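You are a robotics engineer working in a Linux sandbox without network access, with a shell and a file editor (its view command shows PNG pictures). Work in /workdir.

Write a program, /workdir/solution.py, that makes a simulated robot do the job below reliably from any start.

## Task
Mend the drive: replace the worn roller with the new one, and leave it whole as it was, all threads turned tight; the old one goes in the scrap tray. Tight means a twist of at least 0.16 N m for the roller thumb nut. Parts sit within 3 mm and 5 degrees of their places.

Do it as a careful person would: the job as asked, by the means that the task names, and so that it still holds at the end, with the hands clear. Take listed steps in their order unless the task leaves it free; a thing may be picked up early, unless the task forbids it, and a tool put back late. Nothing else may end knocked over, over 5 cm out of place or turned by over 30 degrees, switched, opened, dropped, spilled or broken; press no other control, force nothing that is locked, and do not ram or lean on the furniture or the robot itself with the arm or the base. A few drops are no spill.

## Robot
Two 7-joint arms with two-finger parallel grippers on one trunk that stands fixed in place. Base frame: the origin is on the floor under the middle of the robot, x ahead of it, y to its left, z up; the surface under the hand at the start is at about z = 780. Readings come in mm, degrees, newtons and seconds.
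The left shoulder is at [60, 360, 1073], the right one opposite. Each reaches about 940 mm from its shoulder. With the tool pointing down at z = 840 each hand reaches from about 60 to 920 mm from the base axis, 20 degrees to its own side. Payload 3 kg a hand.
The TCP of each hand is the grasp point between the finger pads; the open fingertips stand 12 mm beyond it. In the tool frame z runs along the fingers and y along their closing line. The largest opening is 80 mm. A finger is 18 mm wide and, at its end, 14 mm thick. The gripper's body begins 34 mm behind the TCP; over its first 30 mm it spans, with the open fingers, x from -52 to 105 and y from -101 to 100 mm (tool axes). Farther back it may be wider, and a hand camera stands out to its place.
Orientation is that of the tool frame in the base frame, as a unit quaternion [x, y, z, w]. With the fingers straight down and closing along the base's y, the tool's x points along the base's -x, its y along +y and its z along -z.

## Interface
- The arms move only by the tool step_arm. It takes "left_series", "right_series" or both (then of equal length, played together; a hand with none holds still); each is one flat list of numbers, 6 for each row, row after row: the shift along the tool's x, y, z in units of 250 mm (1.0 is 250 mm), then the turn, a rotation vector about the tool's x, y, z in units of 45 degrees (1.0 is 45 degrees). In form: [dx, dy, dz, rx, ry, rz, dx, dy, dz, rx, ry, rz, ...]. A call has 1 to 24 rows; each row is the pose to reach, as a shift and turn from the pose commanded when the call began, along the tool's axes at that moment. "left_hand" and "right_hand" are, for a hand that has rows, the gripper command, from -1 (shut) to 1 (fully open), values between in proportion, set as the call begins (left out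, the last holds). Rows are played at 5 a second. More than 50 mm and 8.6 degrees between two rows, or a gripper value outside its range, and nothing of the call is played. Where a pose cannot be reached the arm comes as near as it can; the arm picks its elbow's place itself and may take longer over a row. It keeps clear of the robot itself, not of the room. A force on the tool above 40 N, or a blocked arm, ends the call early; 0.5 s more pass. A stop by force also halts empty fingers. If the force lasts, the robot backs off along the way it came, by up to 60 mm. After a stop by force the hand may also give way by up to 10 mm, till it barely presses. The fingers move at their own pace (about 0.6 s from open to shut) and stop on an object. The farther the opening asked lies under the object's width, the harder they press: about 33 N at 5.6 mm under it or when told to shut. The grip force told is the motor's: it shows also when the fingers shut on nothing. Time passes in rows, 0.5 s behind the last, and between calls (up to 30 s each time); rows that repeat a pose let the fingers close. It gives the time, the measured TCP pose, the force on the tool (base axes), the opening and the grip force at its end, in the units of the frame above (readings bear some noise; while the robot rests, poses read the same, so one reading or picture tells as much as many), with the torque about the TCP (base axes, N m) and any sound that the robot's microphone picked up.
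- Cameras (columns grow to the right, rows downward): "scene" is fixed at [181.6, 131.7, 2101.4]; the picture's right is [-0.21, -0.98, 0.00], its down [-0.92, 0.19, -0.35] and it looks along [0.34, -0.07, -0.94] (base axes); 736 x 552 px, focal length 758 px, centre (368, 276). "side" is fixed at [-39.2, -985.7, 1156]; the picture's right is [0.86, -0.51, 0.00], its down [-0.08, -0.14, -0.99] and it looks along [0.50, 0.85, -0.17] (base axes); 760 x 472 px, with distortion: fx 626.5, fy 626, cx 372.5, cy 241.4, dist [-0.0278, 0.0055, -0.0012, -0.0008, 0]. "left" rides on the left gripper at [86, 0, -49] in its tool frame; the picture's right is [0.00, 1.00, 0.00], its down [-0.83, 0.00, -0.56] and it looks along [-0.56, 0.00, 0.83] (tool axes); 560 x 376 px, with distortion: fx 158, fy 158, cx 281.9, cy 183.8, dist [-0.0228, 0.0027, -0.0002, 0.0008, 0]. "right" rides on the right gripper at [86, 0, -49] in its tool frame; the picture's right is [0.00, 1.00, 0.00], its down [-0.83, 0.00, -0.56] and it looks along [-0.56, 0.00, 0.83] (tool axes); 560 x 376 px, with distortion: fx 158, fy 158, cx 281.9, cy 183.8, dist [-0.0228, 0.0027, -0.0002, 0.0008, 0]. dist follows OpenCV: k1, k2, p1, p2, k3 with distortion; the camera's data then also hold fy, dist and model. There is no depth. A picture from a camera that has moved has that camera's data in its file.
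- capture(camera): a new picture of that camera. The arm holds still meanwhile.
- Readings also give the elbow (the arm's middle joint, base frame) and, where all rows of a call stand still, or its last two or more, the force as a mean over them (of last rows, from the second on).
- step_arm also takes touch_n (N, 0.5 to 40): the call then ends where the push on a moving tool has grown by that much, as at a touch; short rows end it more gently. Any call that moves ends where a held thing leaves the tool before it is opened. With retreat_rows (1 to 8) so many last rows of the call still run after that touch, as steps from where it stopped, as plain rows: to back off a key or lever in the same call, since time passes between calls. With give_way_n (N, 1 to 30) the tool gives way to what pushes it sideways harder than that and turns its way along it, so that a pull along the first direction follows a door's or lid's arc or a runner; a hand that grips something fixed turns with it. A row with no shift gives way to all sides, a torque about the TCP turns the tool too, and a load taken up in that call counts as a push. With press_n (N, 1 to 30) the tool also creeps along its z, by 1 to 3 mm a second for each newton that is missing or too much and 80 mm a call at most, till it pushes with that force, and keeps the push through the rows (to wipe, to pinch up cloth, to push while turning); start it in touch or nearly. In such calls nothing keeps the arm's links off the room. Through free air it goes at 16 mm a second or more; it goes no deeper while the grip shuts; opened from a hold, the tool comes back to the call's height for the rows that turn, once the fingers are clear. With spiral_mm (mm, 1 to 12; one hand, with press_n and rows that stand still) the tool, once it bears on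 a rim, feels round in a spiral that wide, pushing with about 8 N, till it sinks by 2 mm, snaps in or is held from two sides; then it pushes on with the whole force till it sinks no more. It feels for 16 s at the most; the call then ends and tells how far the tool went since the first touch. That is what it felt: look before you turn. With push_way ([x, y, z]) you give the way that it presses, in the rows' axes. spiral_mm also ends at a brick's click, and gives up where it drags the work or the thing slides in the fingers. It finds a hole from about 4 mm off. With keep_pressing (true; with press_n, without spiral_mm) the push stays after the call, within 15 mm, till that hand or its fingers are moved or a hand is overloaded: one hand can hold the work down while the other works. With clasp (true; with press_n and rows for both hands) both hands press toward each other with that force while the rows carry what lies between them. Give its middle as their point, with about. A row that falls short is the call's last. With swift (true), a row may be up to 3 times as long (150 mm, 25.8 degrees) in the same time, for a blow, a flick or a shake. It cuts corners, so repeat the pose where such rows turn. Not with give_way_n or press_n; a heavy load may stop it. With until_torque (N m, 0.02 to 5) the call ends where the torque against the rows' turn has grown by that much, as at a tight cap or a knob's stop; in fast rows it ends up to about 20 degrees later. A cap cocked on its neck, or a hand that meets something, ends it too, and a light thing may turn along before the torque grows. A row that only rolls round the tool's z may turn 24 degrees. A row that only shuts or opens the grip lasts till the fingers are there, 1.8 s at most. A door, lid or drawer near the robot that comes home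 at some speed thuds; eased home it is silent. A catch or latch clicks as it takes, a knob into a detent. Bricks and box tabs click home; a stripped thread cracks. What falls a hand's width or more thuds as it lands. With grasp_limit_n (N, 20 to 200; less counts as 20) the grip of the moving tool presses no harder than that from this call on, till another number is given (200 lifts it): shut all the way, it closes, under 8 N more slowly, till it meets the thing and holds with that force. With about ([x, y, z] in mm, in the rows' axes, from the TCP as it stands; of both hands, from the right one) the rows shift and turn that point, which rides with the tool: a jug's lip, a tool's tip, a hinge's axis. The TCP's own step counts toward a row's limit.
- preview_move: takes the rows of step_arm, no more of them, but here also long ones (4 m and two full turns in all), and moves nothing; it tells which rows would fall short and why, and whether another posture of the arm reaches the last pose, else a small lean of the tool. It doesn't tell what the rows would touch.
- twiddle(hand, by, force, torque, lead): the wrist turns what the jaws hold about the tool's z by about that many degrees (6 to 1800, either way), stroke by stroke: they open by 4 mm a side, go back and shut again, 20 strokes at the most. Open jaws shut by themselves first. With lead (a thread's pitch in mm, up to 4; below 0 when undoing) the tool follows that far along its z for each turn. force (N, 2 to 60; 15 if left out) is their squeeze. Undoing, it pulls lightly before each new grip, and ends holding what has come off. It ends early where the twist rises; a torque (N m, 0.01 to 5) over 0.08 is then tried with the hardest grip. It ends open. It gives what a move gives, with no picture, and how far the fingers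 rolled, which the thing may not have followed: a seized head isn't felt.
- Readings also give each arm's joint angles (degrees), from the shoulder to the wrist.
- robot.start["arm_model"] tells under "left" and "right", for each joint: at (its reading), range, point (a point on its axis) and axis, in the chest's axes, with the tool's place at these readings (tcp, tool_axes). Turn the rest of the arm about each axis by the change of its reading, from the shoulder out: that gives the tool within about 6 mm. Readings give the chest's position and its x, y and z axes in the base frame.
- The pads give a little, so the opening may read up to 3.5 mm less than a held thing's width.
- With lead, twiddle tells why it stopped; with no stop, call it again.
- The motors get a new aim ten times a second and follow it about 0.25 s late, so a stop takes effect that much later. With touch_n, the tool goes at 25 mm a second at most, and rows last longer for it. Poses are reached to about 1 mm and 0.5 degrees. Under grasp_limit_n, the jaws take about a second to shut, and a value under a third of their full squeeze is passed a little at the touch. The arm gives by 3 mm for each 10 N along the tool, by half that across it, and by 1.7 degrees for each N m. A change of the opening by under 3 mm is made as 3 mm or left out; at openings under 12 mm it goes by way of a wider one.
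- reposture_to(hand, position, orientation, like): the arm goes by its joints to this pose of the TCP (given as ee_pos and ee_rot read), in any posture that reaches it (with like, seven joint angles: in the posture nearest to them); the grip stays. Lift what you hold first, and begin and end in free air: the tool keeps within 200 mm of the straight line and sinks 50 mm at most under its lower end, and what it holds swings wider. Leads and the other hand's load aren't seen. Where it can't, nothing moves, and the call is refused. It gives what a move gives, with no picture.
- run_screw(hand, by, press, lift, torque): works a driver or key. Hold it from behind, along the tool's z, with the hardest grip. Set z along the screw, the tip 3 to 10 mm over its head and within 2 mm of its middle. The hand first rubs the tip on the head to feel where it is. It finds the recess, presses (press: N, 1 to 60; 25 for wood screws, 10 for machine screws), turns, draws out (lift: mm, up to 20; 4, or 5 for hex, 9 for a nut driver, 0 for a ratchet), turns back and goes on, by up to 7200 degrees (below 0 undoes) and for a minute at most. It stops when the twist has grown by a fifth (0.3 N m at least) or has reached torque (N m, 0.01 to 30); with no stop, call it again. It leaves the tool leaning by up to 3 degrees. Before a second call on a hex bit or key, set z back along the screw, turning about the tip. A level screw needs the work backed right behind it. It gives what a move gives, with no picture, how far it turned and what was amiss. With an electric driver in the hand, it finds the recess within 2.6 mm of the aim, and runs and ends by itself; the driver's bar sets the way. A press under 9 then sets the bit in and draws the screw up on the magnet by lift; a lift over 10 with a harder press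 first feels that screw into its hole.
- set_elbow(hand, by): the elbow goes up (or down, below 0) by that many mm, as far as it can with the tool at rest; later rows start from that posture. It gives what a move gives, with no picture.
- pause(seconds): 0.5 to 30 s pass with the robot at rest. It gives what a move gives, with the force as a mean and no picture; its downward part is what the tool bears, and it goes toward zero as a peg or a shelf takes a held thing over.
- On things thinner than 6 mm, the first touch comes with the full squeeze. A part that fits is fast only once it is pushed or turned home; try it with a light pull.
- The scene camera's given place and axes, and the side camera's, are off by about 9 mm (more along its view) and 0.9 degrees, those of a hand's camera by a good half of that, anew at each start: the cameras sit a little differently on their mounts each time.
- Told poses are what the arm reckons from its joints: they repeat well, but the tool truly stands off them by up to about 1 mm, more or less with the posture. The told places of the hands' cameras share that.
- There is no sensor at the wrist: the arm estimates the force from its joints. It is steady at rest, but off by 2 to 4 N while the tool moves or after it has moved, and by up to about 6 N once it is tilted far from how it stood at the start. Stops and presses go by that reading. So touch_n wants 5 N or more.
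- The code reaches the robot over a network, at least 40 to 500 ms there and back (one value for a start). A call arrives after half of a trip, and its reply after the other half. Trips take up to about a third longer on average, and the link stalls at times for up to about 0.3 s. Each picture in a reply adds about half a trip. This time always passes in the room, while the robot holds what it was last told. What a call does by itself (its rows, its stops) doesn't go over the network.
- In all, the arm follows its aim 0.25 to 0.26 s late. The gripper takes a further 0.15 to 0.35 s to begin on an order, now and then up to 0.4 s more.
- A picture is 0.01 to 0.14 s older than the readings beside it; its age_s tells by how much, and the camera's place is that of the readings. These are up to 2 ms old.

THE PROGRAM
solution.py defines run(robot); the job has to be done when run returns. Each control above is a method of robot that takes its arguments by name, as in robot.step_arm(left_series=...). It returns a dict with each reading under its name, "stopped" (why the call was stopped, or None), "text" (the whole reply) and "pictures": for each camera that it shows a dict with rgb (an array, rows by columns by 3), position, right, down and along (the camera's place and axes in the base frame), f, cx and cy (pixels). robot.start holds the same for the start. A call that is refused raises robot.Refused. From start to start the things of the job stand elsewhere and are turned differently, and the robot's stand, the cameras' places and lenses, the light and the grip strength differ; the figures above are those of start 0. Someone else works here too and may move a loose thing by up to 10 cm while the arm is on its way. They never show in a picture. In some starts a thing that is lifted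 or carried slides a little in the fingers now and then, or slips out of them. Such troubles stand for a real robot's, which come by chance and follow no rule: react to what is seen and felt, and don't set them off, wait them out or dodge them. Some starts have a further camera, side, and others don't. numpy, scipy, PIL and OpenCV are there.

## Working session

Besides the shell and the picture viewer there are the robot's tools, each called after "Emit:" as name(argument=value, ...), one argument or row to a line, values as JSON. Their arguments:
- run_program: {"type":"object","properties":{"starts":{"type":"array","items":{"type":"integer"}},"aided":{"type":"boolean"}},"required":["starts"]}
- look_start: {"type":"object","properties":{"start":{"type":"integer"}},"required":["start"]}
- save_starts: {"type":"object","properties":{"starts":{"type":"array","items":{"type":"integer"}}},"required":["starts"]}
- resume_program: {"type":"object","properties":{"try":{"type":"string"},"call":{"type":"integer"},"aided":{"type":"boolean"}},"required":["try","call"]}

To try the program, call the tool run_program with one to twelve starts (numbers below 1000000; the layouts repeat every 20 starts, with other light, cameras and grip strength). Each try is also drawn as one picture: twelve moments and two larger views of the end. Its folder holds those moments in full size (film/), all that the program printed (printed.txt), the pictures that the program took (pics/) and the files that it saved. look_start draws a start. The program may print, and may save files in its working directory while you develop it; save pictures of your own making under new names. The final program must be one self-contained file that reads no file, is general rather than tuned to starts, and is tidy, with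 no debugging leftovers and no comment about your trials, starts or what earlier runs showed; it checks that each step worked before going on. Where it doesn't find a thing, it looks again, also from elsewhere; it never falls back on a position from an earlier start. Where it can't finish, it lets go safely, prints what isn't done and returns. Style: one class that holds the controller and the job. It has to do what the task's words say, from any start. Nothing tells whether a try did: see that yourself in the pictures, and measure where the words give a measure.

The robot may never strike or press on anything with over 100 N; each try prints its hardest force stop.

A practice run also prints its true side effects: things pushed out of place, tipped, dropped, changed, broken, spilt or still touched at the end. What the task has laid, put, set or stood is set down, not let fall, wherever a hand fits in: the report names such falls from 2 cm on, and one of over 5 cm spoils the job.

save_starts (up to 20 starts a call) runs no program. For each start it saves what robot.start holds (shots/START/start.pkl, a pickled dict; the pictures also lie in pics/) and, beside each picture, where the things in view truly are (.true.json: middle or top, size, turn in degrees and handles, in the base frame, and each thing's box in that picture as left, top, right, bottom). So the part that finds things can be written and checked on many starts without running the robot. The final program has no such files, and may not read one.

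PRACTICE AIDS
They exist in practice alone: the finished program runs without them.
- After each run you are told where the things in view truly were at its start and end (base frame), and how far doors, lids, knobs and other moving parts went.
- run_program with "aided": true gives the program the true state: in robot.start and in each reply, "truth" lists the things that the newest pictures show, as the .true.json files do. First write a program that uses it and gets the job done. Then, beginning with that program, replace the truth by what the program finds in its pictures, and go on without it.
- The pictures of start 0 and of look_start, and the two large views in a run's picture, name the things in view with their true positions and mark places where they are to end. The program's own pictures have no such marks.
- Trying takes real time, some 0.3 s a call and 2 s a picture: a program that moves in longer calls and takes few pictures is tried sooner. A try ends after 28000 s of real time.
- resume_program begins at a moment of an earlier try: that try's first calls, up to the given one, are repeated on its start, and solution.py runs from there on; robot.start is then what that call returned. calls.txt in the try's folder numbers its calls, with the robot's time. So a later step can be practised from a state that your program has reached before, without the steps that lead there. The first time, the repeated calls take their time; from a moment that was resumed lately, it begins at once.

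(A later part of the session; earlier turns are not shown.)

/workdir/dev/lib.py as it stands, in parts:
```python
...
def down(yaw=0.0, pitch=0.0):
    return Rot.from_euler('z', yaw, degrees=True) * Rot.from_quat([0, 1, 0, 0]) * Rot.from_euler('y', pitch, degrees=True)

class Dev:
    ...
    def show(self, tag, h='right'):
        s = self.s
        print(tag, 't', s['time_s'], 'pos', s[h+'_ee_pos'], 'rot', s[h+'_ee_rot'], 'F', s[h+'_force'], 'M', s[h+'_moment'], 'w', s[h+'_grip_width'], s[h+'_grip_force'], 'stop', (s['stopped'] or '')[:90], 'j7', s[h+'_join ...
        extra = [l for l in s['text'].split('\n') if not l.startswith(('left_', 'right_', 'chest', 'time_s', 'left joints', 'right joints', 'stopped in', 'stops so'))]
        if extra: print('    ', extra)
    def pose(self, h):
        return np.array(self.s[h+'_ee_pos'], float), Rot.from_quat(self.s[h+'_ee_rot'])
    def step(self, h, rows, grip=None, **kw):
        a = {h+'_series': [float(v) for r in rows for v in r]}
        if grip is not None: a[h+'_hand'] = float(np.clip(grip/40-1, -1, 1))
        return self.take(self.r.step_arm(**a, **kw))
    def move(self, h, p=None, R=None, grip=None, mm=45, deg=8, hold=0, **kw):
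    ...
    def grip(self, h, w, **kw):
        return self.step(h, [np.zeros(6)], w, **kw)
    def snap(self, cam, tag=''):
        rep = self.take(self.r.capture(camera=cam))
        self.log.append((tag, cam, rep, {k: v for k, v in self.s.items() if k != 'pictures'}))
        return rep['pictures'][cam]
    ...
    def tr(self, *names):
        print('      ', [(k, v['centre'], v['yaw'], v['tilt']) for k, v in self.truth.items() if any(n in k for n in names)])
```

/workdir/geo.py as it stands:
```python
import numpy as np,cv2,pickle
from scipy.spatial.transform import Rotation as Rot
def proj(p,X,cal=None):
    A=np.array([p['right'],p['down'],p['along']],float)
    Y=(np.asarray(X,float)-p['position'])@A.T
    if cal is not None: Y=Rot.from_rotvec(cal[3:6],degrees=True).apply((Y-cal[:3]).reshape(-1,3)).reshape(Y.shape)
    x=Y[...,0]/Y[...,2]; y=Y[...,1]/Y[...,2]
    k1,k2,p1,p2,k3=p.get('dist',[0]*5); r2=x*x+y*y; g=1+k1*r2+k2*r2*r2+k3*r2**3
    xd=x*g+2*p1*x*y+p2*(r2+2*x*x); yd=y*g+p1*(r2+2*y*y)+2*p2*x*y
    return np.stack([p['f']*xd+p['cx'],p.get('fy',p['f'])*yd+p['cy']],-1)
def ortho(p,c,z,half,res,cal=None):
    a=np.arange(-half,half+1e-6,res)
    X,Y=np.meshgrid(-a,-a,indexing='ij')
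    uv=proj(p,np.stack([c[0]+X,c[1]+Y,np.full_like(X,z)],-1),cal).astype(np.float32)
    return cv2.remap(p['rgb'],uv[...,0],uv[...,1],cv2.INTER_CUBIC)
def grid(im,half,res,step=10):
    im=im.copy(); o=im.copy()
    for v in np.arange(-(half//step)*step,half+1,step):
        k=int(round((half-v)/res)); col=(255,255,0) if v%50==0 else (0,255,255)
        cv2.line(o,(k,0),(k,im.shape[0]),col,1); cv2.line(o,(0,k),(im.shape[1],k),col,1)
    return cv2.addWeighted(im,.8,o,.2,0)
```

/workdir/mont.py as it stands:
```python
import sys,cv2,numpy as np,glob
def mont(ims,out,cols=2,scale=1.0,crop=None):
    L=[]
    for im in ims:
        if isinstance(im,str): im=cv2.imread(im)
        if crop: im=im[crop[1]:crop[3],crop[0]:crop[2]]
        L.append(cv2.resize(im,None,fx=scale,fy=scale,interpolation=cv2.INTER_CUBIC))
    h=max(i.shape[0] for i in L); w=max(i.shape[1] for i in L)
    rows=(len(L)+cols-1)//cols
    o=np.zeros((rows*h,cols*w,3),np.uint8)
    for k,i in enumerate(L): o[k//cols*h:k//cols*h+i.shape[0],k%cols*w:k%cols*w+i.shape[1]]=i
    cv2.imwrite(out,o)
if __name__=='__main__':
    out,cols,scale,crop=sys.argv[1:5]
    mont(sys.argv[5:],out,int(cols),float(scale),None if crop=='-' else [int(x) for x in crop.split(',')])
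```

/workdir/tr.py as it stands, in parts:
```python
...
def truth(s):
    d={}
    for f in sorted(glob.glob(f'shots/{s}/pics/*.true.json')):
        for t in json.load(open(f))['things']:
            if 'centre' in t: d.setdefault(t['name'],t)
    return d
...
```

View /workdir/v/a.png

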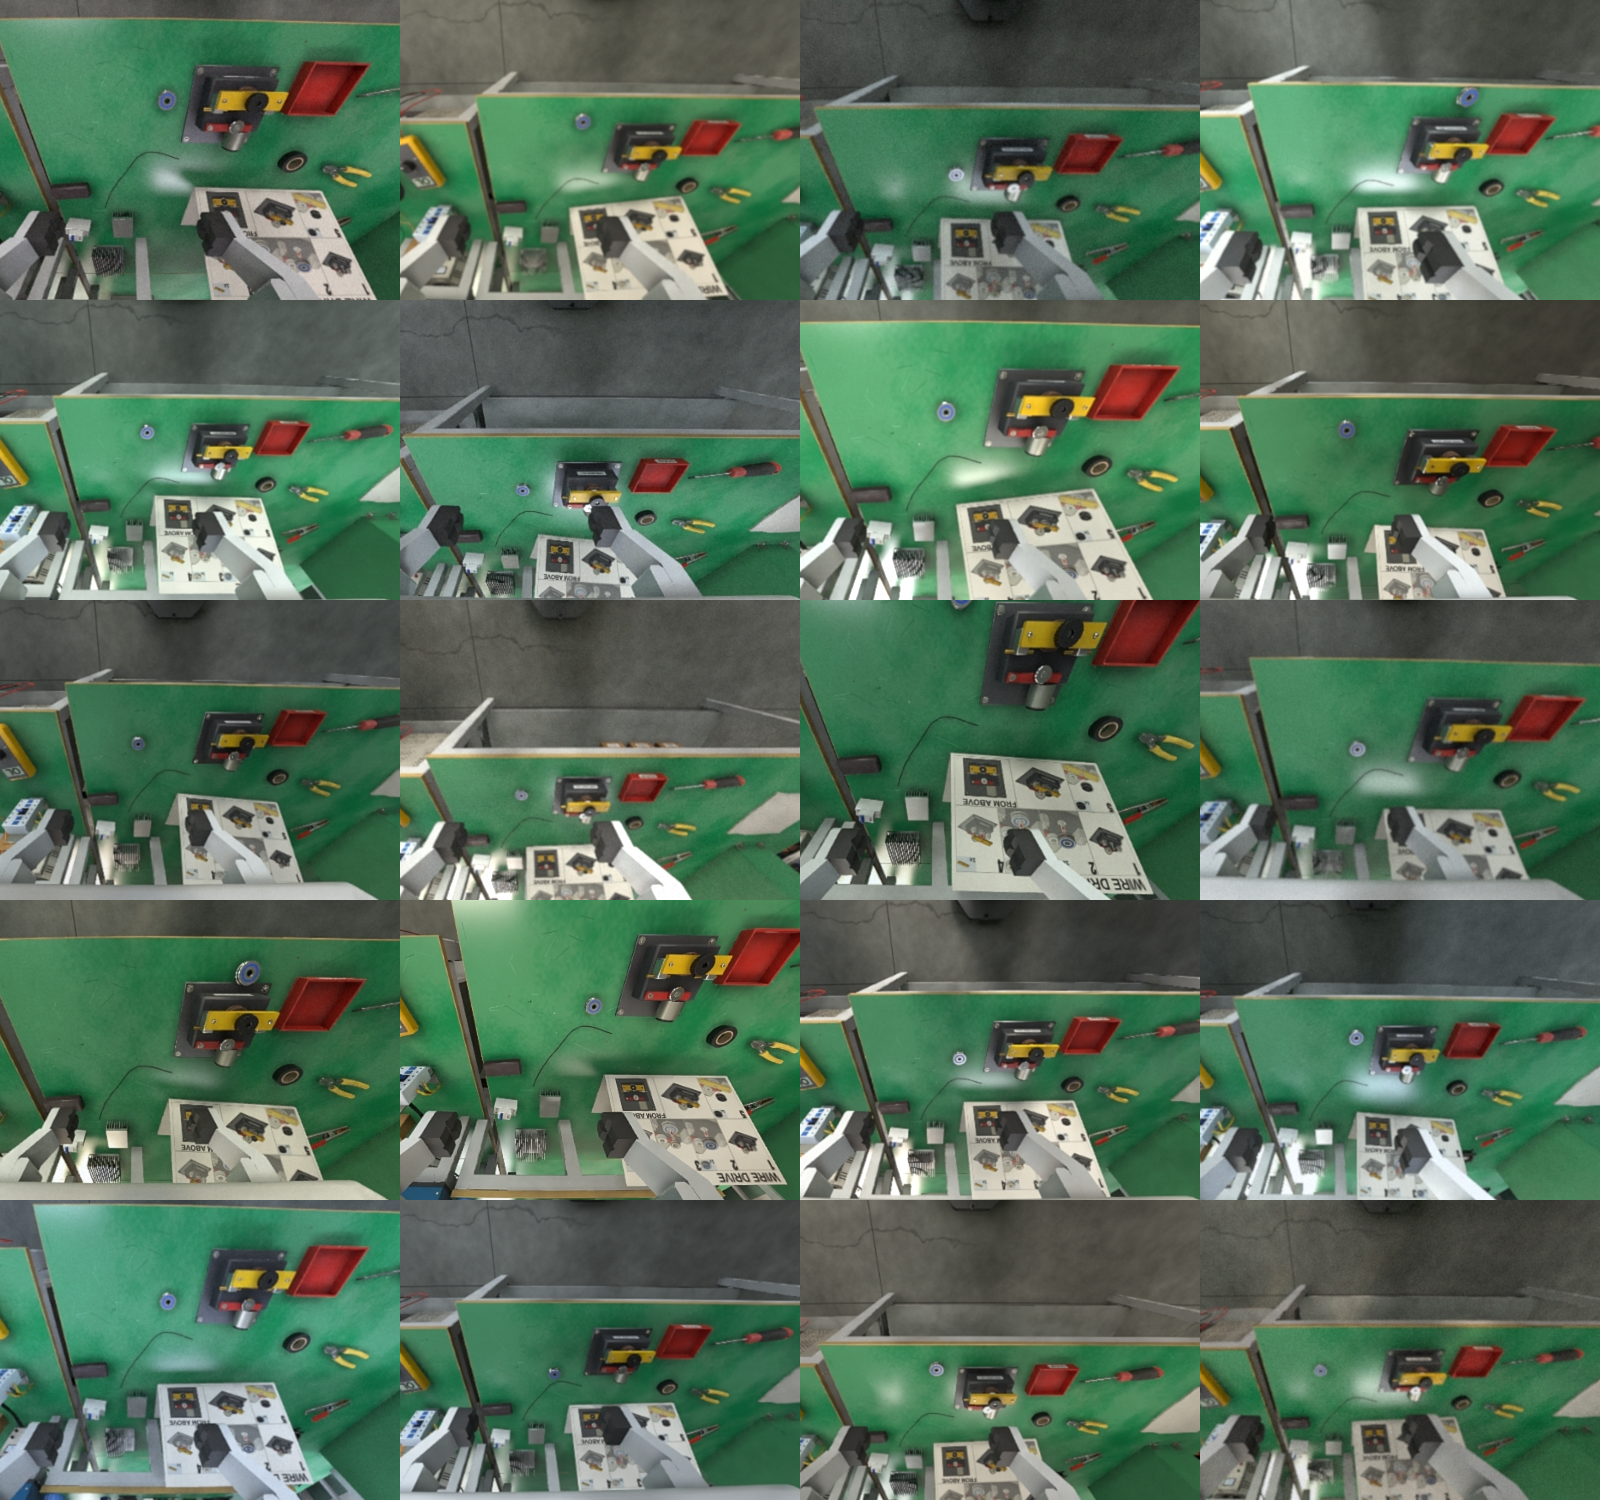

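```bash
cd /workdir; cat > vis.py <<'E'
import numpy as np, cv2, pickle
from types import SimpleNamespace as Record
from scipy.spatial.transform import Rotation as Rot
UP = np.array([0., 0., 1.])

def circle(radius, z, face, outer=False, at=(0, 0), count=40):
    a = np.linspace(0, 2*np.pi, count, endpoint=False)
    out = np.c_[np.cos(a), np.sin(a), 0*a]
    cap = np.tile(face*UP, (count, 1))
    return np.stack([radius*out+[*at, z], np.cross(UP, out), cap, out if outer else cap], 1)

def box(lo, hi, step=3.0, levels=(1, -1)):
    lo, hi, eye, rows = np.array(lo, float), np.array(hi, float), np.eye(3), []
    for along, across in ((0, 1), (1, 0)):
        for side in (-1, 1):
            for face in levels:
                for t in np.arange(lo[along]+3, hi[along]-2, step):
                    p = np.zeros(3); p[along] = t; p[across] = (hi if side > 0 else lo)[across]; p[2] = (hi if face > 0 else lo)[2]
                    rows.append([p, eye[along], face*UP, side*eye[across]])
    return np.array(rows)

def mkview(p):
    v = Record(f=np.array([p['f'], p.get('fy', p['f'])]), c=np.array([p['cx'], p['cy']]), dist=np.array(p.get('dist', np.zeros(5)), float), rgb=p['rgb'])
    v.told = (np.array(p['position'], float), Rot.from_matrix(np.array([p['right'], p['down'], p['along']], float).T))
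    v.tone = cv2.GaussianBlur(np.log(p['rgb'].astype(np.float32)+60), (0, 0), 0.7)
    mount(v, np.zeros(6))
    return v

def mount(v, m):
    v.eye = v.told[0]+v.told[1].apply(m[:3]); v.axes = (v.told[1]*Rot.from_rotvec(m[3:], degrees=True)).as_matrix()

def project(v, X):
    Y = (X-v.eye)@v.axes
    z = np.maximum(Y[..., 2], 1.0); x = Y[..., 0]/z; y = Y[..., 1]/z
    k1, k2, p1, p2, k3 = v.dist; r2 = np.minimum(x*x+y*y, 8); g = 1+r2*(k1+r2*(k2+r2*k3))
    return np.stack([x*g+2*p1*x*y+p2*(r2+2*x*x), y*g+p1*(r2+2*y*y)+2*p2*x*y], -1)*v.f+v.c

def sample(img, uv):
    m = uv.reshape(-1, uv.shape[-2], 2).astype(np.float32)
    return cv2.remap(img, m, None, cv2.INTER_LINEAR, borderMode=cv2.BORDER_REPLICATE).reshape(uv.shape[:-1]+img.shape[2:])

def visible(v, E):
    ray = v.eye-E[:, 0]; ray /= np.linalg.norm(ray, axis=1)[:, None]
    uv = project(v, E[:, 0]); h, w = v.rgb.shape[:2]
    return (np.maximum((E[:, 2]*ray).sum(1), (E[:, 3]*ray).sum(1)) > 0.05) & (uv > 3).all(1) & (uv < [w-3, h-3]).all(1)

def place(E, p, R):
    E = E@R.T; E[:, 0] += p
    return E

def seek(v, E, reach):
    uv = project(v, E[:, 0]); t = project(v, E[:, 0]+0.1*E[:, 1])-uv; t /= np.linalg.norm(t, axis=1)[:, None]+1e-9
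    n = t[:, ::-1]*[1, -1]
    s = np.arange(-reach-1, reach+1.01, 0.5)
    line = uv[:, None]+s[:, None]*n[:, None]
    prof = sum(sample(v.tone, line+k*t[:, None]) for k in (-1, 0, 1))/3
    g = np.linalg.norm(prof[:, 2:]-prof[:, :-2], axis=2); s = s[1:-1]
    peak = (g[:, 1:-1] >= g[:, 2:]) & (g[:, 1:-1] >= g[:, :-2])
    k = np.argmax(peak*np.sqrt(g[:, 1:-1])*np.exp(-0.5*(s[1:-1]/reach)**2), 1)+1; i = np.arange(len(k))
    a, b, c = g[i, k-1], g[i, k], g[i, k+1]
    off = s[k]+0.25*np.clip((a-c)/np.minimum(a-2*b+c, -1e-6), -1, 1)
    return uv+off[:, None]*n, n, np.clip(b/0.12, 0, 1)**2*peak[i, k-1]

def fit(views, model, x, prior, reaches=(8, 6, 4, 3, 2, 2, 1.5), stats=None):
    x0 = np.array(x, float); x = x0.copy()
    for reach in reaches:
        Es = model(x); found = []
        for v, E in zip(views, Es):
            keep = visible(v, E); found.append((keep,)+seek(v, E[keep], reach))
        def gaps(x):
            return np.concatenate([((project(v, E[k, 0])-q)*n).sum(1) for v, E, (k, q, n, w) in zip(views, model(x), found)])
        w0 = np.concatenate([f[3] for f in found]); r = gaps(x)
        J = np.stack([(gaps(x+0.01*e)-r)/0.01 for e in np.eye(len(x))], 1)
        dx = np.zeros(len(x))
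        for _ in range(5):
            w = w0/(1+((r+J@dx)/(0.25*reach))**2)**2
            dx = np.linalg.solve(J.T@(w[:, None]*J)+np.diag(1/np.square(prior)), -J.T@(w*r)-(x-x0)/np.square(prior))
        x += dx
    model(x); r = r+J@dx
    if stats is not None: stats.update(r=r, w=w0, found=found)
    return x, float(np.mean(w0*np.exp(-0.5*(r/0.7)**2)))

def draw(v, E, scale=3, crop=None):
    im = cv2.resize(v.rgb[..., ::-1], None, fx=scale, fy=scale, interpolation=cv2.INTER_CUBIC)
    uv = project(v, E[visible(v, E), 0])
    for q in (uv+0.5)*scale-0.5: cv2.circle(im, (int(round(q[0]*16)), int(round(q[1]*16))), 16, (255, 0, 255), -1, cv2.LINE_AA, 4)
    if crop is None:
        c = uv.mean(0); crop = [c[0]-90, c[1]-75, c[0]+90, c[1]+75]
    crop = [max(0, int(a*scale)) for a in crop]
    return im[crop[1]:crop[3], crop[0]:crop[2]]
E
cat > t1.py <<'E'
from vis import *
from mont import mont
log=pickle.load(open('runs/003_start1/log.pkl','rb'))
views=[mkview(l[2]['pictures']['right']) for l in log[:8]]+[mkview(log[11][2]['pictures']['right'])]
print([l[0] for l in log])
from geo import ortho,grid
cv2.imwrite('v/b.png',np.hstack([grid(ortho(log[i][2]['pictures']['right'],(701,-50),785,130,.4),130,.4)[...,::-1] for i in (4,5)]))
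def model(x):
    for v in views: mount(v,x[:6])
    K=box([-15-x[9],-58-x[10],852],[15+x[9],58+x[10],860])
    E=place(K,[701+x[6],-50+x[7],0],Rot.from_euler('z',x[8],degrees=True).as_matrix())
    return [E]*len(views)
n0=len(box([-15,-58,852],[15,58,860]))
K0=box([-15,-58,852],[15,58,860])
def model(x):
    for v in views: mount(v,x[:6])
    K=K0.copy(); K[:,0]+=K[:,3]*[x[9],x[10],0]
    return [place(K,[701+x[6],-50+x[7],0],Rot.from_euler('z',x[8],degrees=True).as_matrix())]*len(views)
st={}
x,q=fit(views,model,np.zeros(11),[5,5,5,.6,.6,.6,10,10,5,.3,.3],stats=st)
print(x.round(2),q,np.median(np.abs(st['r'])))
mont([draw(v,E) for v,E in zip(views,model(x))][1:7],'v/a.png',3)
E
python3 t1.py
```

```text
['0 1000', '0 940', '0 900', '90 900', '90 940', '-90 940', '-90 900', 'w60', 'w40', 'w20', 'w0', 'pitch', 'new', '', '']
[-0.26  0.01  3.33 -0.15 -0.19  0.01 -0.03  0.23 -0.16  0.37  0.04] 0.6240074637678161 0.3908057085316282
```

View /workdir/v/a.png

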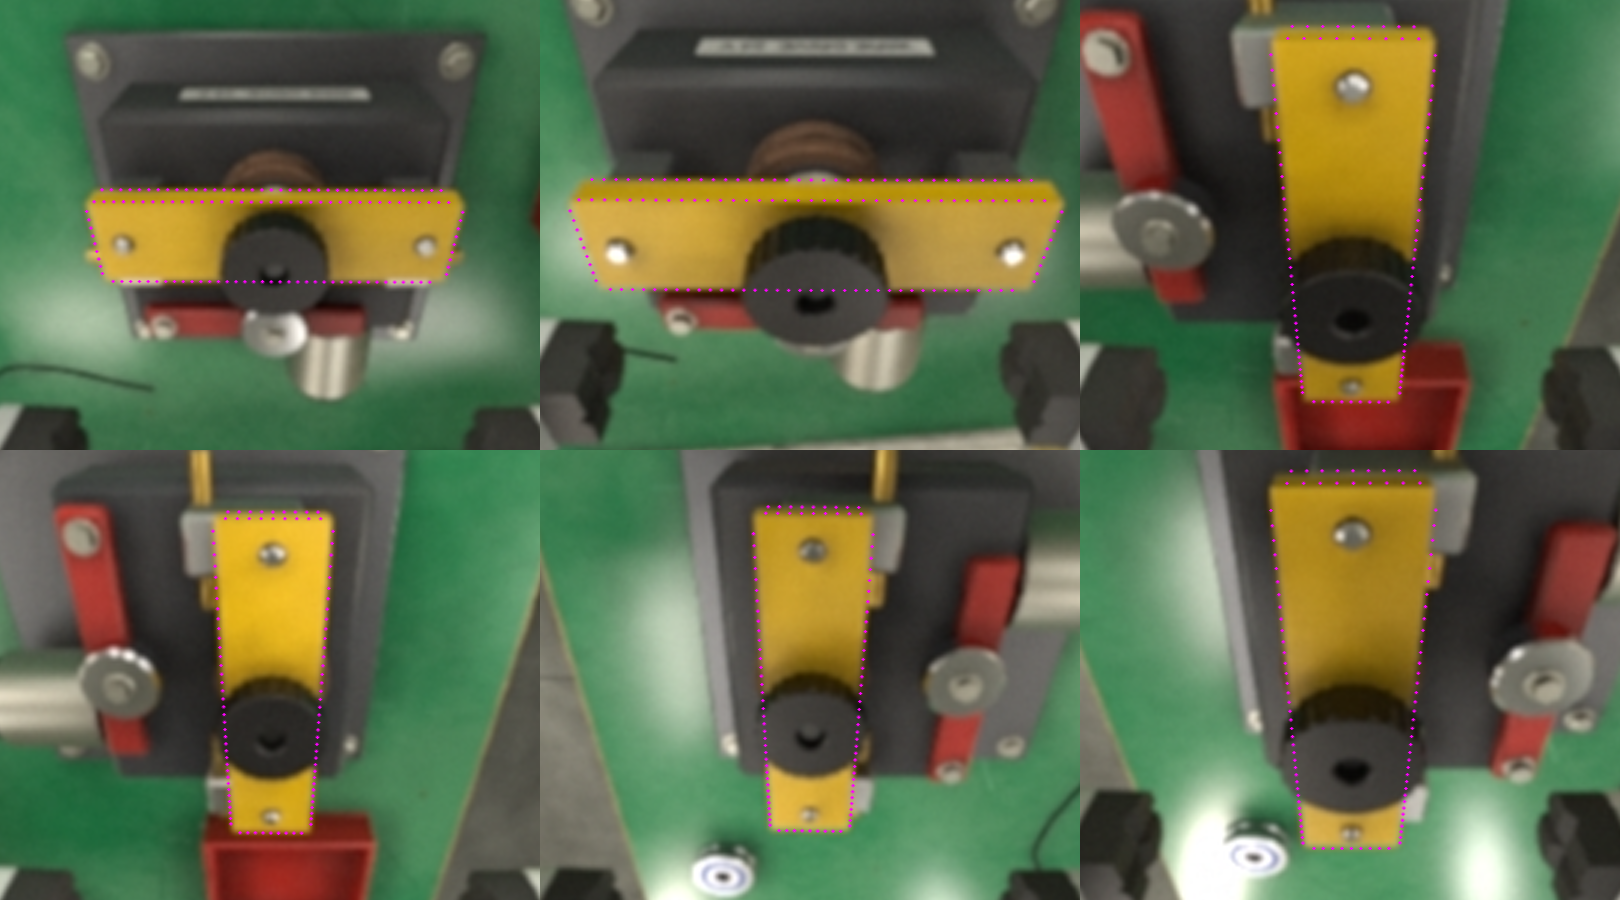

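View /workdir/v/b.png

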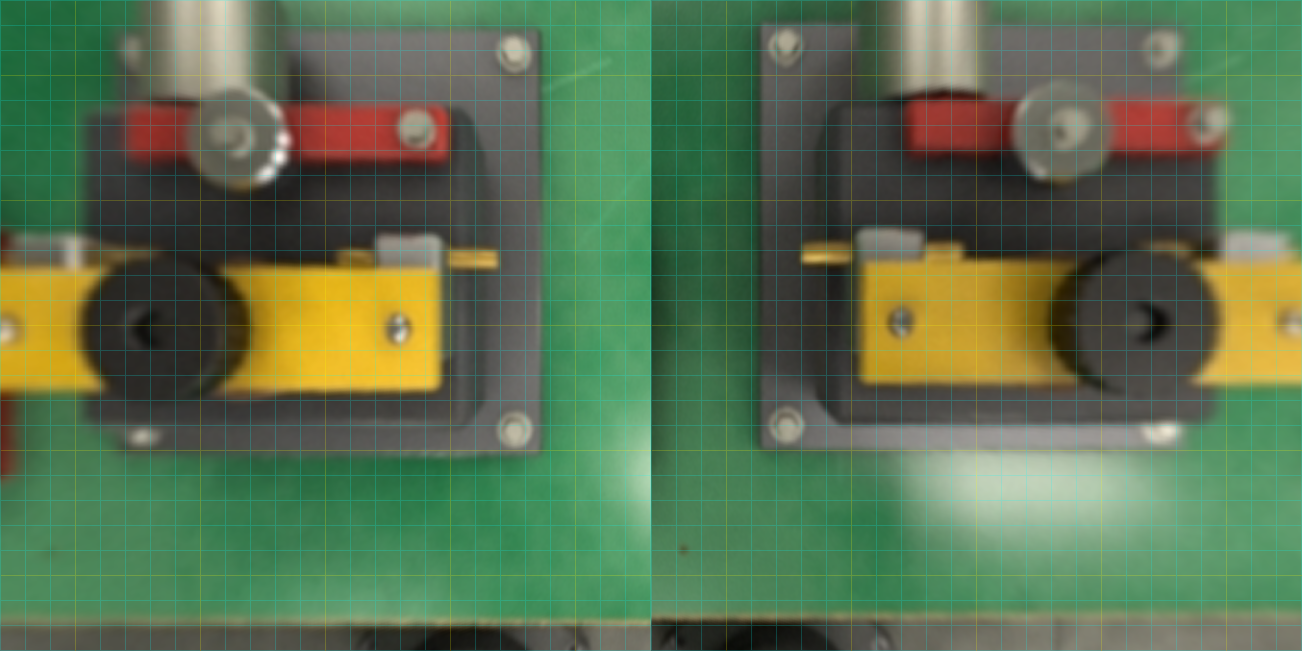

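```bash
cd /workdir; cat > dev/e7.py <<'E'
def run(robot):
    d = Dev(robot); h='right'
    c = np.array([701., -50, 0]); P = lambda x, y, z: c+[x, y, z]
    def fine(p, R):
        for i in range(3):
            d.move(h, p, R)
            e = d.pose(h)[0]-p
            if np.abs(e[:2]).max() < .4: break
    def held(): return d.s['right_grip_width'] > 20 and d.s['right_grip_force'] > 10
    def trial(name, z0, ztop, yaw, w, offs):
        d.move(h, P(0, 0, 905), down(yaw), grip=w); d.move(h, P(0, 0, z0+10), down(yaw)); fine(P(0, 0, z0), down(yaw))
        d.grip(h, 0, grasp_limit_n=200); p0, R0 = d.pose(h); print(name, 'gripped', p0-c, d.s['right_force'])
        for dx, dy, da in offs:
            d.move(h, [*d.pose(h)[0][:2], ztop+5], mm=10)
            if not held(): print('lost'); return
            fine([p0[0]+dx, p0[1]+dy, ztop+5], down(yaw+da)); a = d.pose(h)[0]-p0
            d.step(h, [np.r_[0, 0, k*3/250, 0, 0, 0] for k in range(1, int((ztop+5-z0)/3)+3)], touch_n=8)
            print('  off', a[:2].round(1), da, '->', (d.pose(h)[0]-p0).round(1), d.s['right_force'], (d.s['stopped'] or '')[30:70])
        d.move(h, [*d.pose(h)[0][:2], ztop+5], mm=10); fine([p0[0], p0[1], ztop+5], down(yaw))
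        d.move(h, [p0[0], p0[1], z0-3], touch_n=8, mm=3); d.snap(h); d.tr(name)
    offs = [(s*k, 0, 0) for k in (1, 1.7, 2.4, 3.2) for s in (1, -1)]+[(0, s*k, 0) for k in (1.5, 2.5) for s in (1, -1)]
    trial('spacer', 857, 887, 0, 40, offs)
    d.grip(h, 40); d.move(h, P(0, 0, 905))
    d.snap(h); t = d.truth['roller keeper']; p = np.array(t['centre'])+[0, 0, 9]; yaw = t['yaw'] % 180
    d.move(h, [p[0], p[1], 905], down(yaw), grip=46); d.move(h, p+[0, 0, 10]); fine(p, down(yaw)); d.grip(h, 0); d.move(h, [p[0], p[1], 905])
    d.move(h, P(0, 0, 905), down(90)); fine(P(0, 0, 893), down(90)); d.move(h, P(0, 0, 858), down(90), touch_n=8, mm=3); d.show('keeper'); d.grip(h, 46)
    trial('keeper', 865, 887, 90, 46, offs+[(0, 0, 1), (0, 0, -2), (0, 0, 3)])
    d.grip(h, 46); d.move(h, P(0, 0, 905))
    d.snap(h); t = d.truth['roller thumb nut']; p = np.array(t['centre'])+[0, 0, 7]; yaw = 0
    d.move(h, [p[0], p[1], 905], down(yaw), grip=50); d.move(h, p+[0, 0, 20]); fine(p, down(yaw)); d.grip(h, 0); d.move(h, [p[0], p[1], 905])
    d.move(h, P(0, 0, 905), down(0)); fine(P(0, 0, 896), down(0)); d.move(h, P(0, 0, 875), down(0), touch_n=8, mm=3); d.show('nut'); d.grip(h, 46)
    trial('nut', 883, 890, 0, 46, offs)
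E
cat dev/lib.py dev/e7.py > solution.py
```

```text
(no output)
```

Emit:
resume_program(
  try="005_start1",
  call=65,
  aided=true,
)

```text
start 1: the program ran to its end; ended at 547 s after 211 calls; force stops 0; side effects: drive nut is still touched; picture: runs/009_start1/film.png
truly, at the start (base frame, mm): new roller middle [645.0, -229.0, 787.0], turned 134.0 degrees; roller spacer middle [701.0, -50.0, 848.0], turned -90.0 degrees; roller keeper middle [701.0, -50.0, 856.0], turned -90.0 degrees; roller thumb nut middle [701.0, -50.0, 869.0], turned -90.0 degrees; worn roller middle [701.0, -50.0, 837.0], turned -90.0 degrees; scrap tray top [690.0, 135.0, 784.0], turned -90.0 degrees; scrap tray middle [690.0, 135.0, 793.0], turned -90.0 degrees; cross screwdriver middle [680.0, 335.0, 795.0], turned -77.0 degrees
truly, at the end (base frame, mm): new roller middle [645.0, -229.0, 787.0], turned 134.0 degrees; roller spacer middle [701.0, -50.0, 848.0], turned -110.0 degrees; roller keeper middle [701.0, -51.0, 856.0], turned -90.0 degrees; roller thumb nut middle [702.0, -50.0, 880.0], turned -103.0 degrees; worn roller middle [701.0, -50.0, 837.0], turned -91.0 degrees; scrap tray top [690.0, 135.0, 784.0], turned -90.0 degrees; scrap tray middle [690.0, 135.0, 793.0], turned -90.0 degrees; insulating tape middle [874.0, 183.0, 789.0], turned -111.0 degrees; hook-up wire middle [928.0, -264.0, 781.0]; drive leaflet middle [1060.0, 6.0, 913.0], turned -81.0 degrees; cross screwdriver middle [680.0, 335.0, 795.0], turned -77.0 degrees
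.4  0.7 10.7] [0.6, -1.6, 1.1]  the force on the tool changed by as muc
  off [ 3.5 -0.1] 0 -> [ 4.1  0.1 21. ] [0.6, -2.0, -0.5]  the force on the tool changed by as muc
  off [-3.4 -0.2] 0 -> [-3.2  0.3 20.8] [0.6, 0.4, -0.7]  the force on the tool changed by as muc
  off [0.2 1.7] 0 -> [ 0.4  1.1 -0.3] [-1.3, -1.5, -0.4] : the force on the tool changed by as mu
  off [ 0.4 -1.2] 0 -> [ 0.4 -0.4 -0.4] [-0.9, 1.0, 5.7] 
  off [-0.1  2.3] 0 -> [ 0.1  2.1 10.6] [-0.2, -1.0, 0.4]  the force on the tool changed by as muc
  off [-0.7 -2.9] 0 -> [ 0.3 -2.6 20.6] [-1.3, -1.1, -1.5]  the force on the tool changed by as muc
  off [0.2 0.3] 1 -> [ 0.5  0.6 -0.2] [-1.1, -0.9, 1.0] : the force on the tool changed by as mu
  off [ 0.2 -0.3] -2 -> [-0.1 -0.2 10.3] [0.7, -0.2, -0.8]  the force on the tool changed by as muc
  off [-0.2  0. ] 3 -> [ 0.2 -0.2 10.6] [0.5, -1.4, 0.2]  the force on the tool changed by as muc
       [('roller keeper', [701.0, -51.0, 856.0], -90.0, 0)]
nut t 490.5 pos [700.9, -49.7, 891.0] rot [0.001, 1.0, 0.0, 0.004] F [-1.7, -0.7, -0.1] M [-0.1, -0.02, -0.07] w 30.5 42.8 stop stopped in row 4 (right hand): the force on the tool changed by as much as was asked; the  j7 27.2
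nut gripped [2.000e-01 2.000e-01 8.825e+02] [-0.5, -0.7, 0.4]
  off [1.1 0.2] 0 -> [0.7 0.3 3.7] [0.1, -1.0, -0.1]  the force on the tool changed by as muc
  off [-0.7  0.2] 0 -> [-0.3  0.   0.2] [0.3, 0.0, 0.5]  the force on the tool changed by as muc
  off [ 1.5 -0.1] 0 -> [ 1.4 -0.1  4.8] [-1.5, 0.6, 0.6]  the force on the tool changed by as muc
  off [-2.2  0. ] 0 -> [-0.7 -0.1  0.2] [4.0, -0.7, 0.8]  the force on the tool changed by as muc
  off [2.5 0.4] 0 -> [2.6 0.9 5.2] [0.8, -1.3, 0.1]  the force on the tool changed by as muc
  off [-2.6  0. ] 0 -> [-0.9  0.1  0.2] [3.7, -1.0, -1.3]  the force on the tool changed by as muc
  off [3.2 0.6] 0 -> [ 2.6 -0.3  5.3] [0.4, -0.2, 0.2]  the force on the tool changed by as muc
  off [-2.8  0.4] 0 -> [-1.3  0.   0.2] [3.9, 0.4, -1.0]  the force on the tool changed by as muc
  off [-0.2  1.3] 0 -> [-0.3  1.6  5. ] [-0.2, -0.9, -1.5]  the force on the tool changed by as muc
  off [ 0.2 -1.4] 0 -> [ 0.  -0.8  5. ] [1.9, 0.3, -1.8]  the force on the tool changed by as muc
  off [-0.1  2.3] 0 -> [-0.3  2.9  5.3] [0.6, -0.8, -0.4]  the force on the tool changed by as muc
  off [ 0.2 -2.3] 0 -> [ 0.3 -2.5  5.1] [-0.2, 1.0, 0.4]  the force on the tool changed by as muc
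       [('roller thumb nut', [702.0, -50.0, 880.0], -103.0, 0)]
```

```bash
cd /workdir; head -24 runs/009_start1/printed.txt | cut -c1-100
```

```text
spacer gripped [-8.000e-01  0.000e+00  8.572e+02] [-1.3, 0.1, 0.2]
  off [ 1.2 -0.2] 0 -> [ 1.1  0.  13.5] [-0.7, -0.6, -0.4] : the force on the tool changed by as mu
  off [-0.1  0.4] 0 -> [-0.1  0.7 -0.1] [-1.1, -2.0, 6.3] 
  off [ 1.  -0.3] 0 -> [ 1.3  0.1 27.4] [-1.2, -0.2, -0.9]  the force on the tool changed by as muc
  off [-1.3  0.2] 0 -> [-0.8  0.3 -0.1] [0.9, -1.5, 5.4] 
  off [2.6 0. ] 0 -> [ 2.8 -0.1 28.6] [0.0, -1.0, 0.4]  the force on the tool changed by as muc
  off [-2.5 -0.1] 0 -> [-1.   0.2  0. ] [5.2, -0.4, 3.2] 
  off [3.2 0.2] 0 -> [ 3.1  0.4 29.2] [-0.9, 0.1, -0.2]  the force on the tool changed by as muc
  off [-2.8 -0.2] 0 -> [-2.1  0.2 13.2] [1.0, 0.2, -0.6] : the force on the tool changed by as mu
  off [0.  2.2] 0 -> [-0.1  1.6 13.4] [0.0, 0.2, -2.3] : the force on the tool changed by as mu
  off [-0.2 -0.3] 0 -> [-0.3 -0.2  0. ] [1.0, -0.1, -1.1] : the force on the tool changed by as mu
  off [-0.3  2.9] 0 -> [-0.1  1.9 27.3] [0.7, 0.7, 0.1]  the force on the tool changed by as muc
  off [-0.8 -1.9] 0 -> [-0.6 -1.5 13.7] [0.7, 2.4, 0.1] : the force on the tool changed by as mu
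       [('roller spacer', [701.0, -50.0, 848.0], -110.0, 0)]
keeper t 389.8 pos [701.2, -50.1, 865.1] rot [0.708, -0.706, 0.001, 0.0] F [-1.3, -0.1, -0.1] M [-0.
keeper gripped [-2.000e-01 -4.000e-01  8.639e+02] [-0.3, 1.4, -0.5]
  off [0.7 0.8] 0 -> [0.7 0.5 0.3] [-0.8, -1.0, -0.8] : the force on the tool changed by as mu
  off [-0.7  0.2] 0 -> [0.2 0.4 0.2] [0.2, -1.4, 0.1] : the force on the tool changed by as mu
  off [ 1.5 -0.2] 0 -> [ 1.9 -0.3 10.9] [0.6, -0.1, -0.3]  the force on the tool changed by as muc
  off [-1.6 -0.3] 0 -> [-0.5  0.1 -0.1] [2.4, 1.1, 6.1] 
  off [2.4 0.4] 0 -> [ 1.9  0.5 20.2] [-0.6, -1.0, -0.2]  the force on the tool changed by as muc
  off [-2.8  0.4] 0 -> [-1.4  0.7 10.7] [0.6, -1.6, 1.1]  the force on the tool changed by as muc
  off [ 3.5 -0.1] 0 -> [ 4.1  0.1 21. ] [0.6, -2.0, -0.5]  the force on the tool changed by as muc
  off [-3.4 -0.2] 0 -> [-3.2  0.3 20.8] [0.6, 0.4, -0.7]  the force on the tool changed by as muc
```

```bash
cd /workdir; cat > t2.py <<'E'
from vis import *
from mont import mont
L={r:pickle.load(open(f'runs/{r}_start1/log.pkl','rb')) for r in ('003','005','006','007')}
def V(r,i): 
    v=mkview(L[r][i][2]['pictures']['right']); return v
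print([(i,l[0]) for i,l in enumerate(L['006'])]); print([(i,l[0]) for i,l in enumerate(L['007'])])
views=[V('003',i) for i in (0,1,2,3,4,5,6,11)]
K0=box([-15,-58,852],[15,58,860]); K0=K0[~((np.abs(K0[:,0,1])<22)&(K0[:,0,0]>0))&~((K0[:,0,2]<855)&(np.abs(K0[:,3,1])>0))]
P0=box([-51,-85,780],[119,85,785],5,(1,))
def model(x):
    for v in views: mount(v,x[:6])
    K=K0.copy(); K[:,0]+=K[:,3]*[x[9],x[9],0]
    P=P0.copy(); P[:,0]+=P[:,3]*[x[10],x[11],0]+[x[12],0,x[13]]
    return [place(np.r_[K,P],[701+x[6],-50+x[7],0],Rot.from_euler('z',x[8],degrees=True).as_matrix())]*len(views)
st={}
x,q=fit(views,model,np.zeros(14),[5,5,5,.6,.6,.6,10,10,5,.3,2,2,2,2],stats=st)
print(x.round(2),q,np.median(np.abs(st['r']))); m=x[:6]
ims=[]
def dims(vs,mk,x0,pr,name):
    for v in vs: mount(v,m)
    md=lambda x:[place(mk(x[2:]),[x[0],x[1],0],np.eye(3))]*len(vs)
    x,q=fit(vs,md,x0,[5,5]+pr,reaches=(3,2,2,1.5,1.5,1.5)); print(name,x.round(2),round(q,2))
    for v in vs[:2]:
        c=project(v,md(x)[0][:,0]).mean(0); ims.append(draw(v,md(x)[0],4,[c[0]-50,c[1]-42,c[0]+50,c[1]+42]))
cyl=lambda r,a,b:np.r_[circle(r,a,-1,True),circle(r,b,1,True)]
dims([V('005',0),V('005',1)],lambda x:np.r_[cyl(x[0],x[1],x[2]),circle(x[3],x[2],1,count=20)],[750,-220,16,785,797,4],[1,2,2,1],'nut')
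dims([V('003',i) for i in (2,3,6,1,4,5)],lambda x:np.r_[cyl(x[0],x[1],x[2]),circle(x[3],x[2],1,count=20)],[701,-50,16,865,877,4],[1,2,2,1],'nut on')
dims([V('005',12),V('005',13)],lambda x:np.r_[cyl(x[0],x[1],x[2]),circle(x[3],x[2],1,count=20)],[752,-281,12,780,788,5.5],[1,1,.1,1],'spacer')
dims([V('006',11),V('006',12),V('003',12)],lambda x:np.r_[cyl(x[0],x[1],x[2]),circle(x[3],x[2],1,count=20),circle(x[4],x[2],1),circle(x[5],x[2],1)],[645,-229,20,780,794,5.5,10,15],[1,1,.1,1,1,1],'new')
dims([V('005',20),V('005',22),V('005',23)],lambda x:np.r_[cyl(x[0],x[1],x[2]),circle(x[3],x[2],1),circle(x[4],x[2],1)],[701,-50,20,830,844,10,15],[1,1,.1,1,1],'worn')
dims([V('005',6),V('005',7)],lambda x:np.r_[box([-15,-58,780],[15,58,788]),circle(x[0],788,1),circle(x[1],788,1,at=(0,x[2])),circle(x[1],788,1,at=(0,-x[2]))],[700,-370,5,3.6,48],[1,1,1],'keeper')
mont(ims,'v/a.png',4)
E
python3 t2.py
```

```text
[(0, 'above worn'), (1, 'at worn'), (2, 'grip worn'), (3, 'lift worn'), (4, 'put worn'), (5, 'bare'), (6, 'bare'), (7, 'bare'), (8, 'above new'), (9, 'at new'), (10, 'grip new'), (11, 'lift new'), (12, 'over new'), (13, 'in new'), (14, 'done new'), (15, 'above spacer'), (16, 'at spacer'), (17, 'grip spacer'), (18, 'lift spacer'), (19, 'over spacer'), (20, 'in spacer'), (21, 'done spacer'), (22, 'above keeper'), (23, 'at keeper'), (24, 'grip keeper'), (25, 'lift keeper'), (26, 'over keeper'), (27, 'in keeper'), (28, 'done keeper'), (29, 'above nut'), (30, 'at nut'), (31, 'grip nut'), (32, 'lift nut'), (33, 'over nut'), (34, 'in nut')]
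[(0, 'look'), (1, 'above'), (2, 'grip'), (3, 'lift'), (4, 'carried'), (5, 'over'), (6, 'in'), (7, 'done'), (8, 'look'), (9, 'above'), (10, 'grip'), (11, 'lift'), (12, 'carried'), (13, 'over'), (14, 'in'), (15, 'tw'), (16, 'tw'), (17, 'tw')]
[-0.08 -0.79  2.87 -0.49 -0.32 -0.17 -0.07  0.    0.03  0.37 -0.36 -1.72
 -0.   -1.18] 0.48883451692379887 0.49752097463266554
nut [ 750.77 -219.82   16.11  786.02  796.24    3.47] 0.84
nut on [700.93 -49.97  15.93 866.08 876.41   3.77] 0.7
spacer [ 752.06 -281.19   12.27  780.39  787.99    4.86] 0.78
new [ 644.25 -229.23   19.62  779.95  793.98    5.01   11.2    14.38] 0.47
worn [700.78 -49.85  19.64 830.17 843.98  10.75  14.76] 0.36
keeper [ 700.53 -369.55    4.69    2.99   48.8 ] 0.79
```

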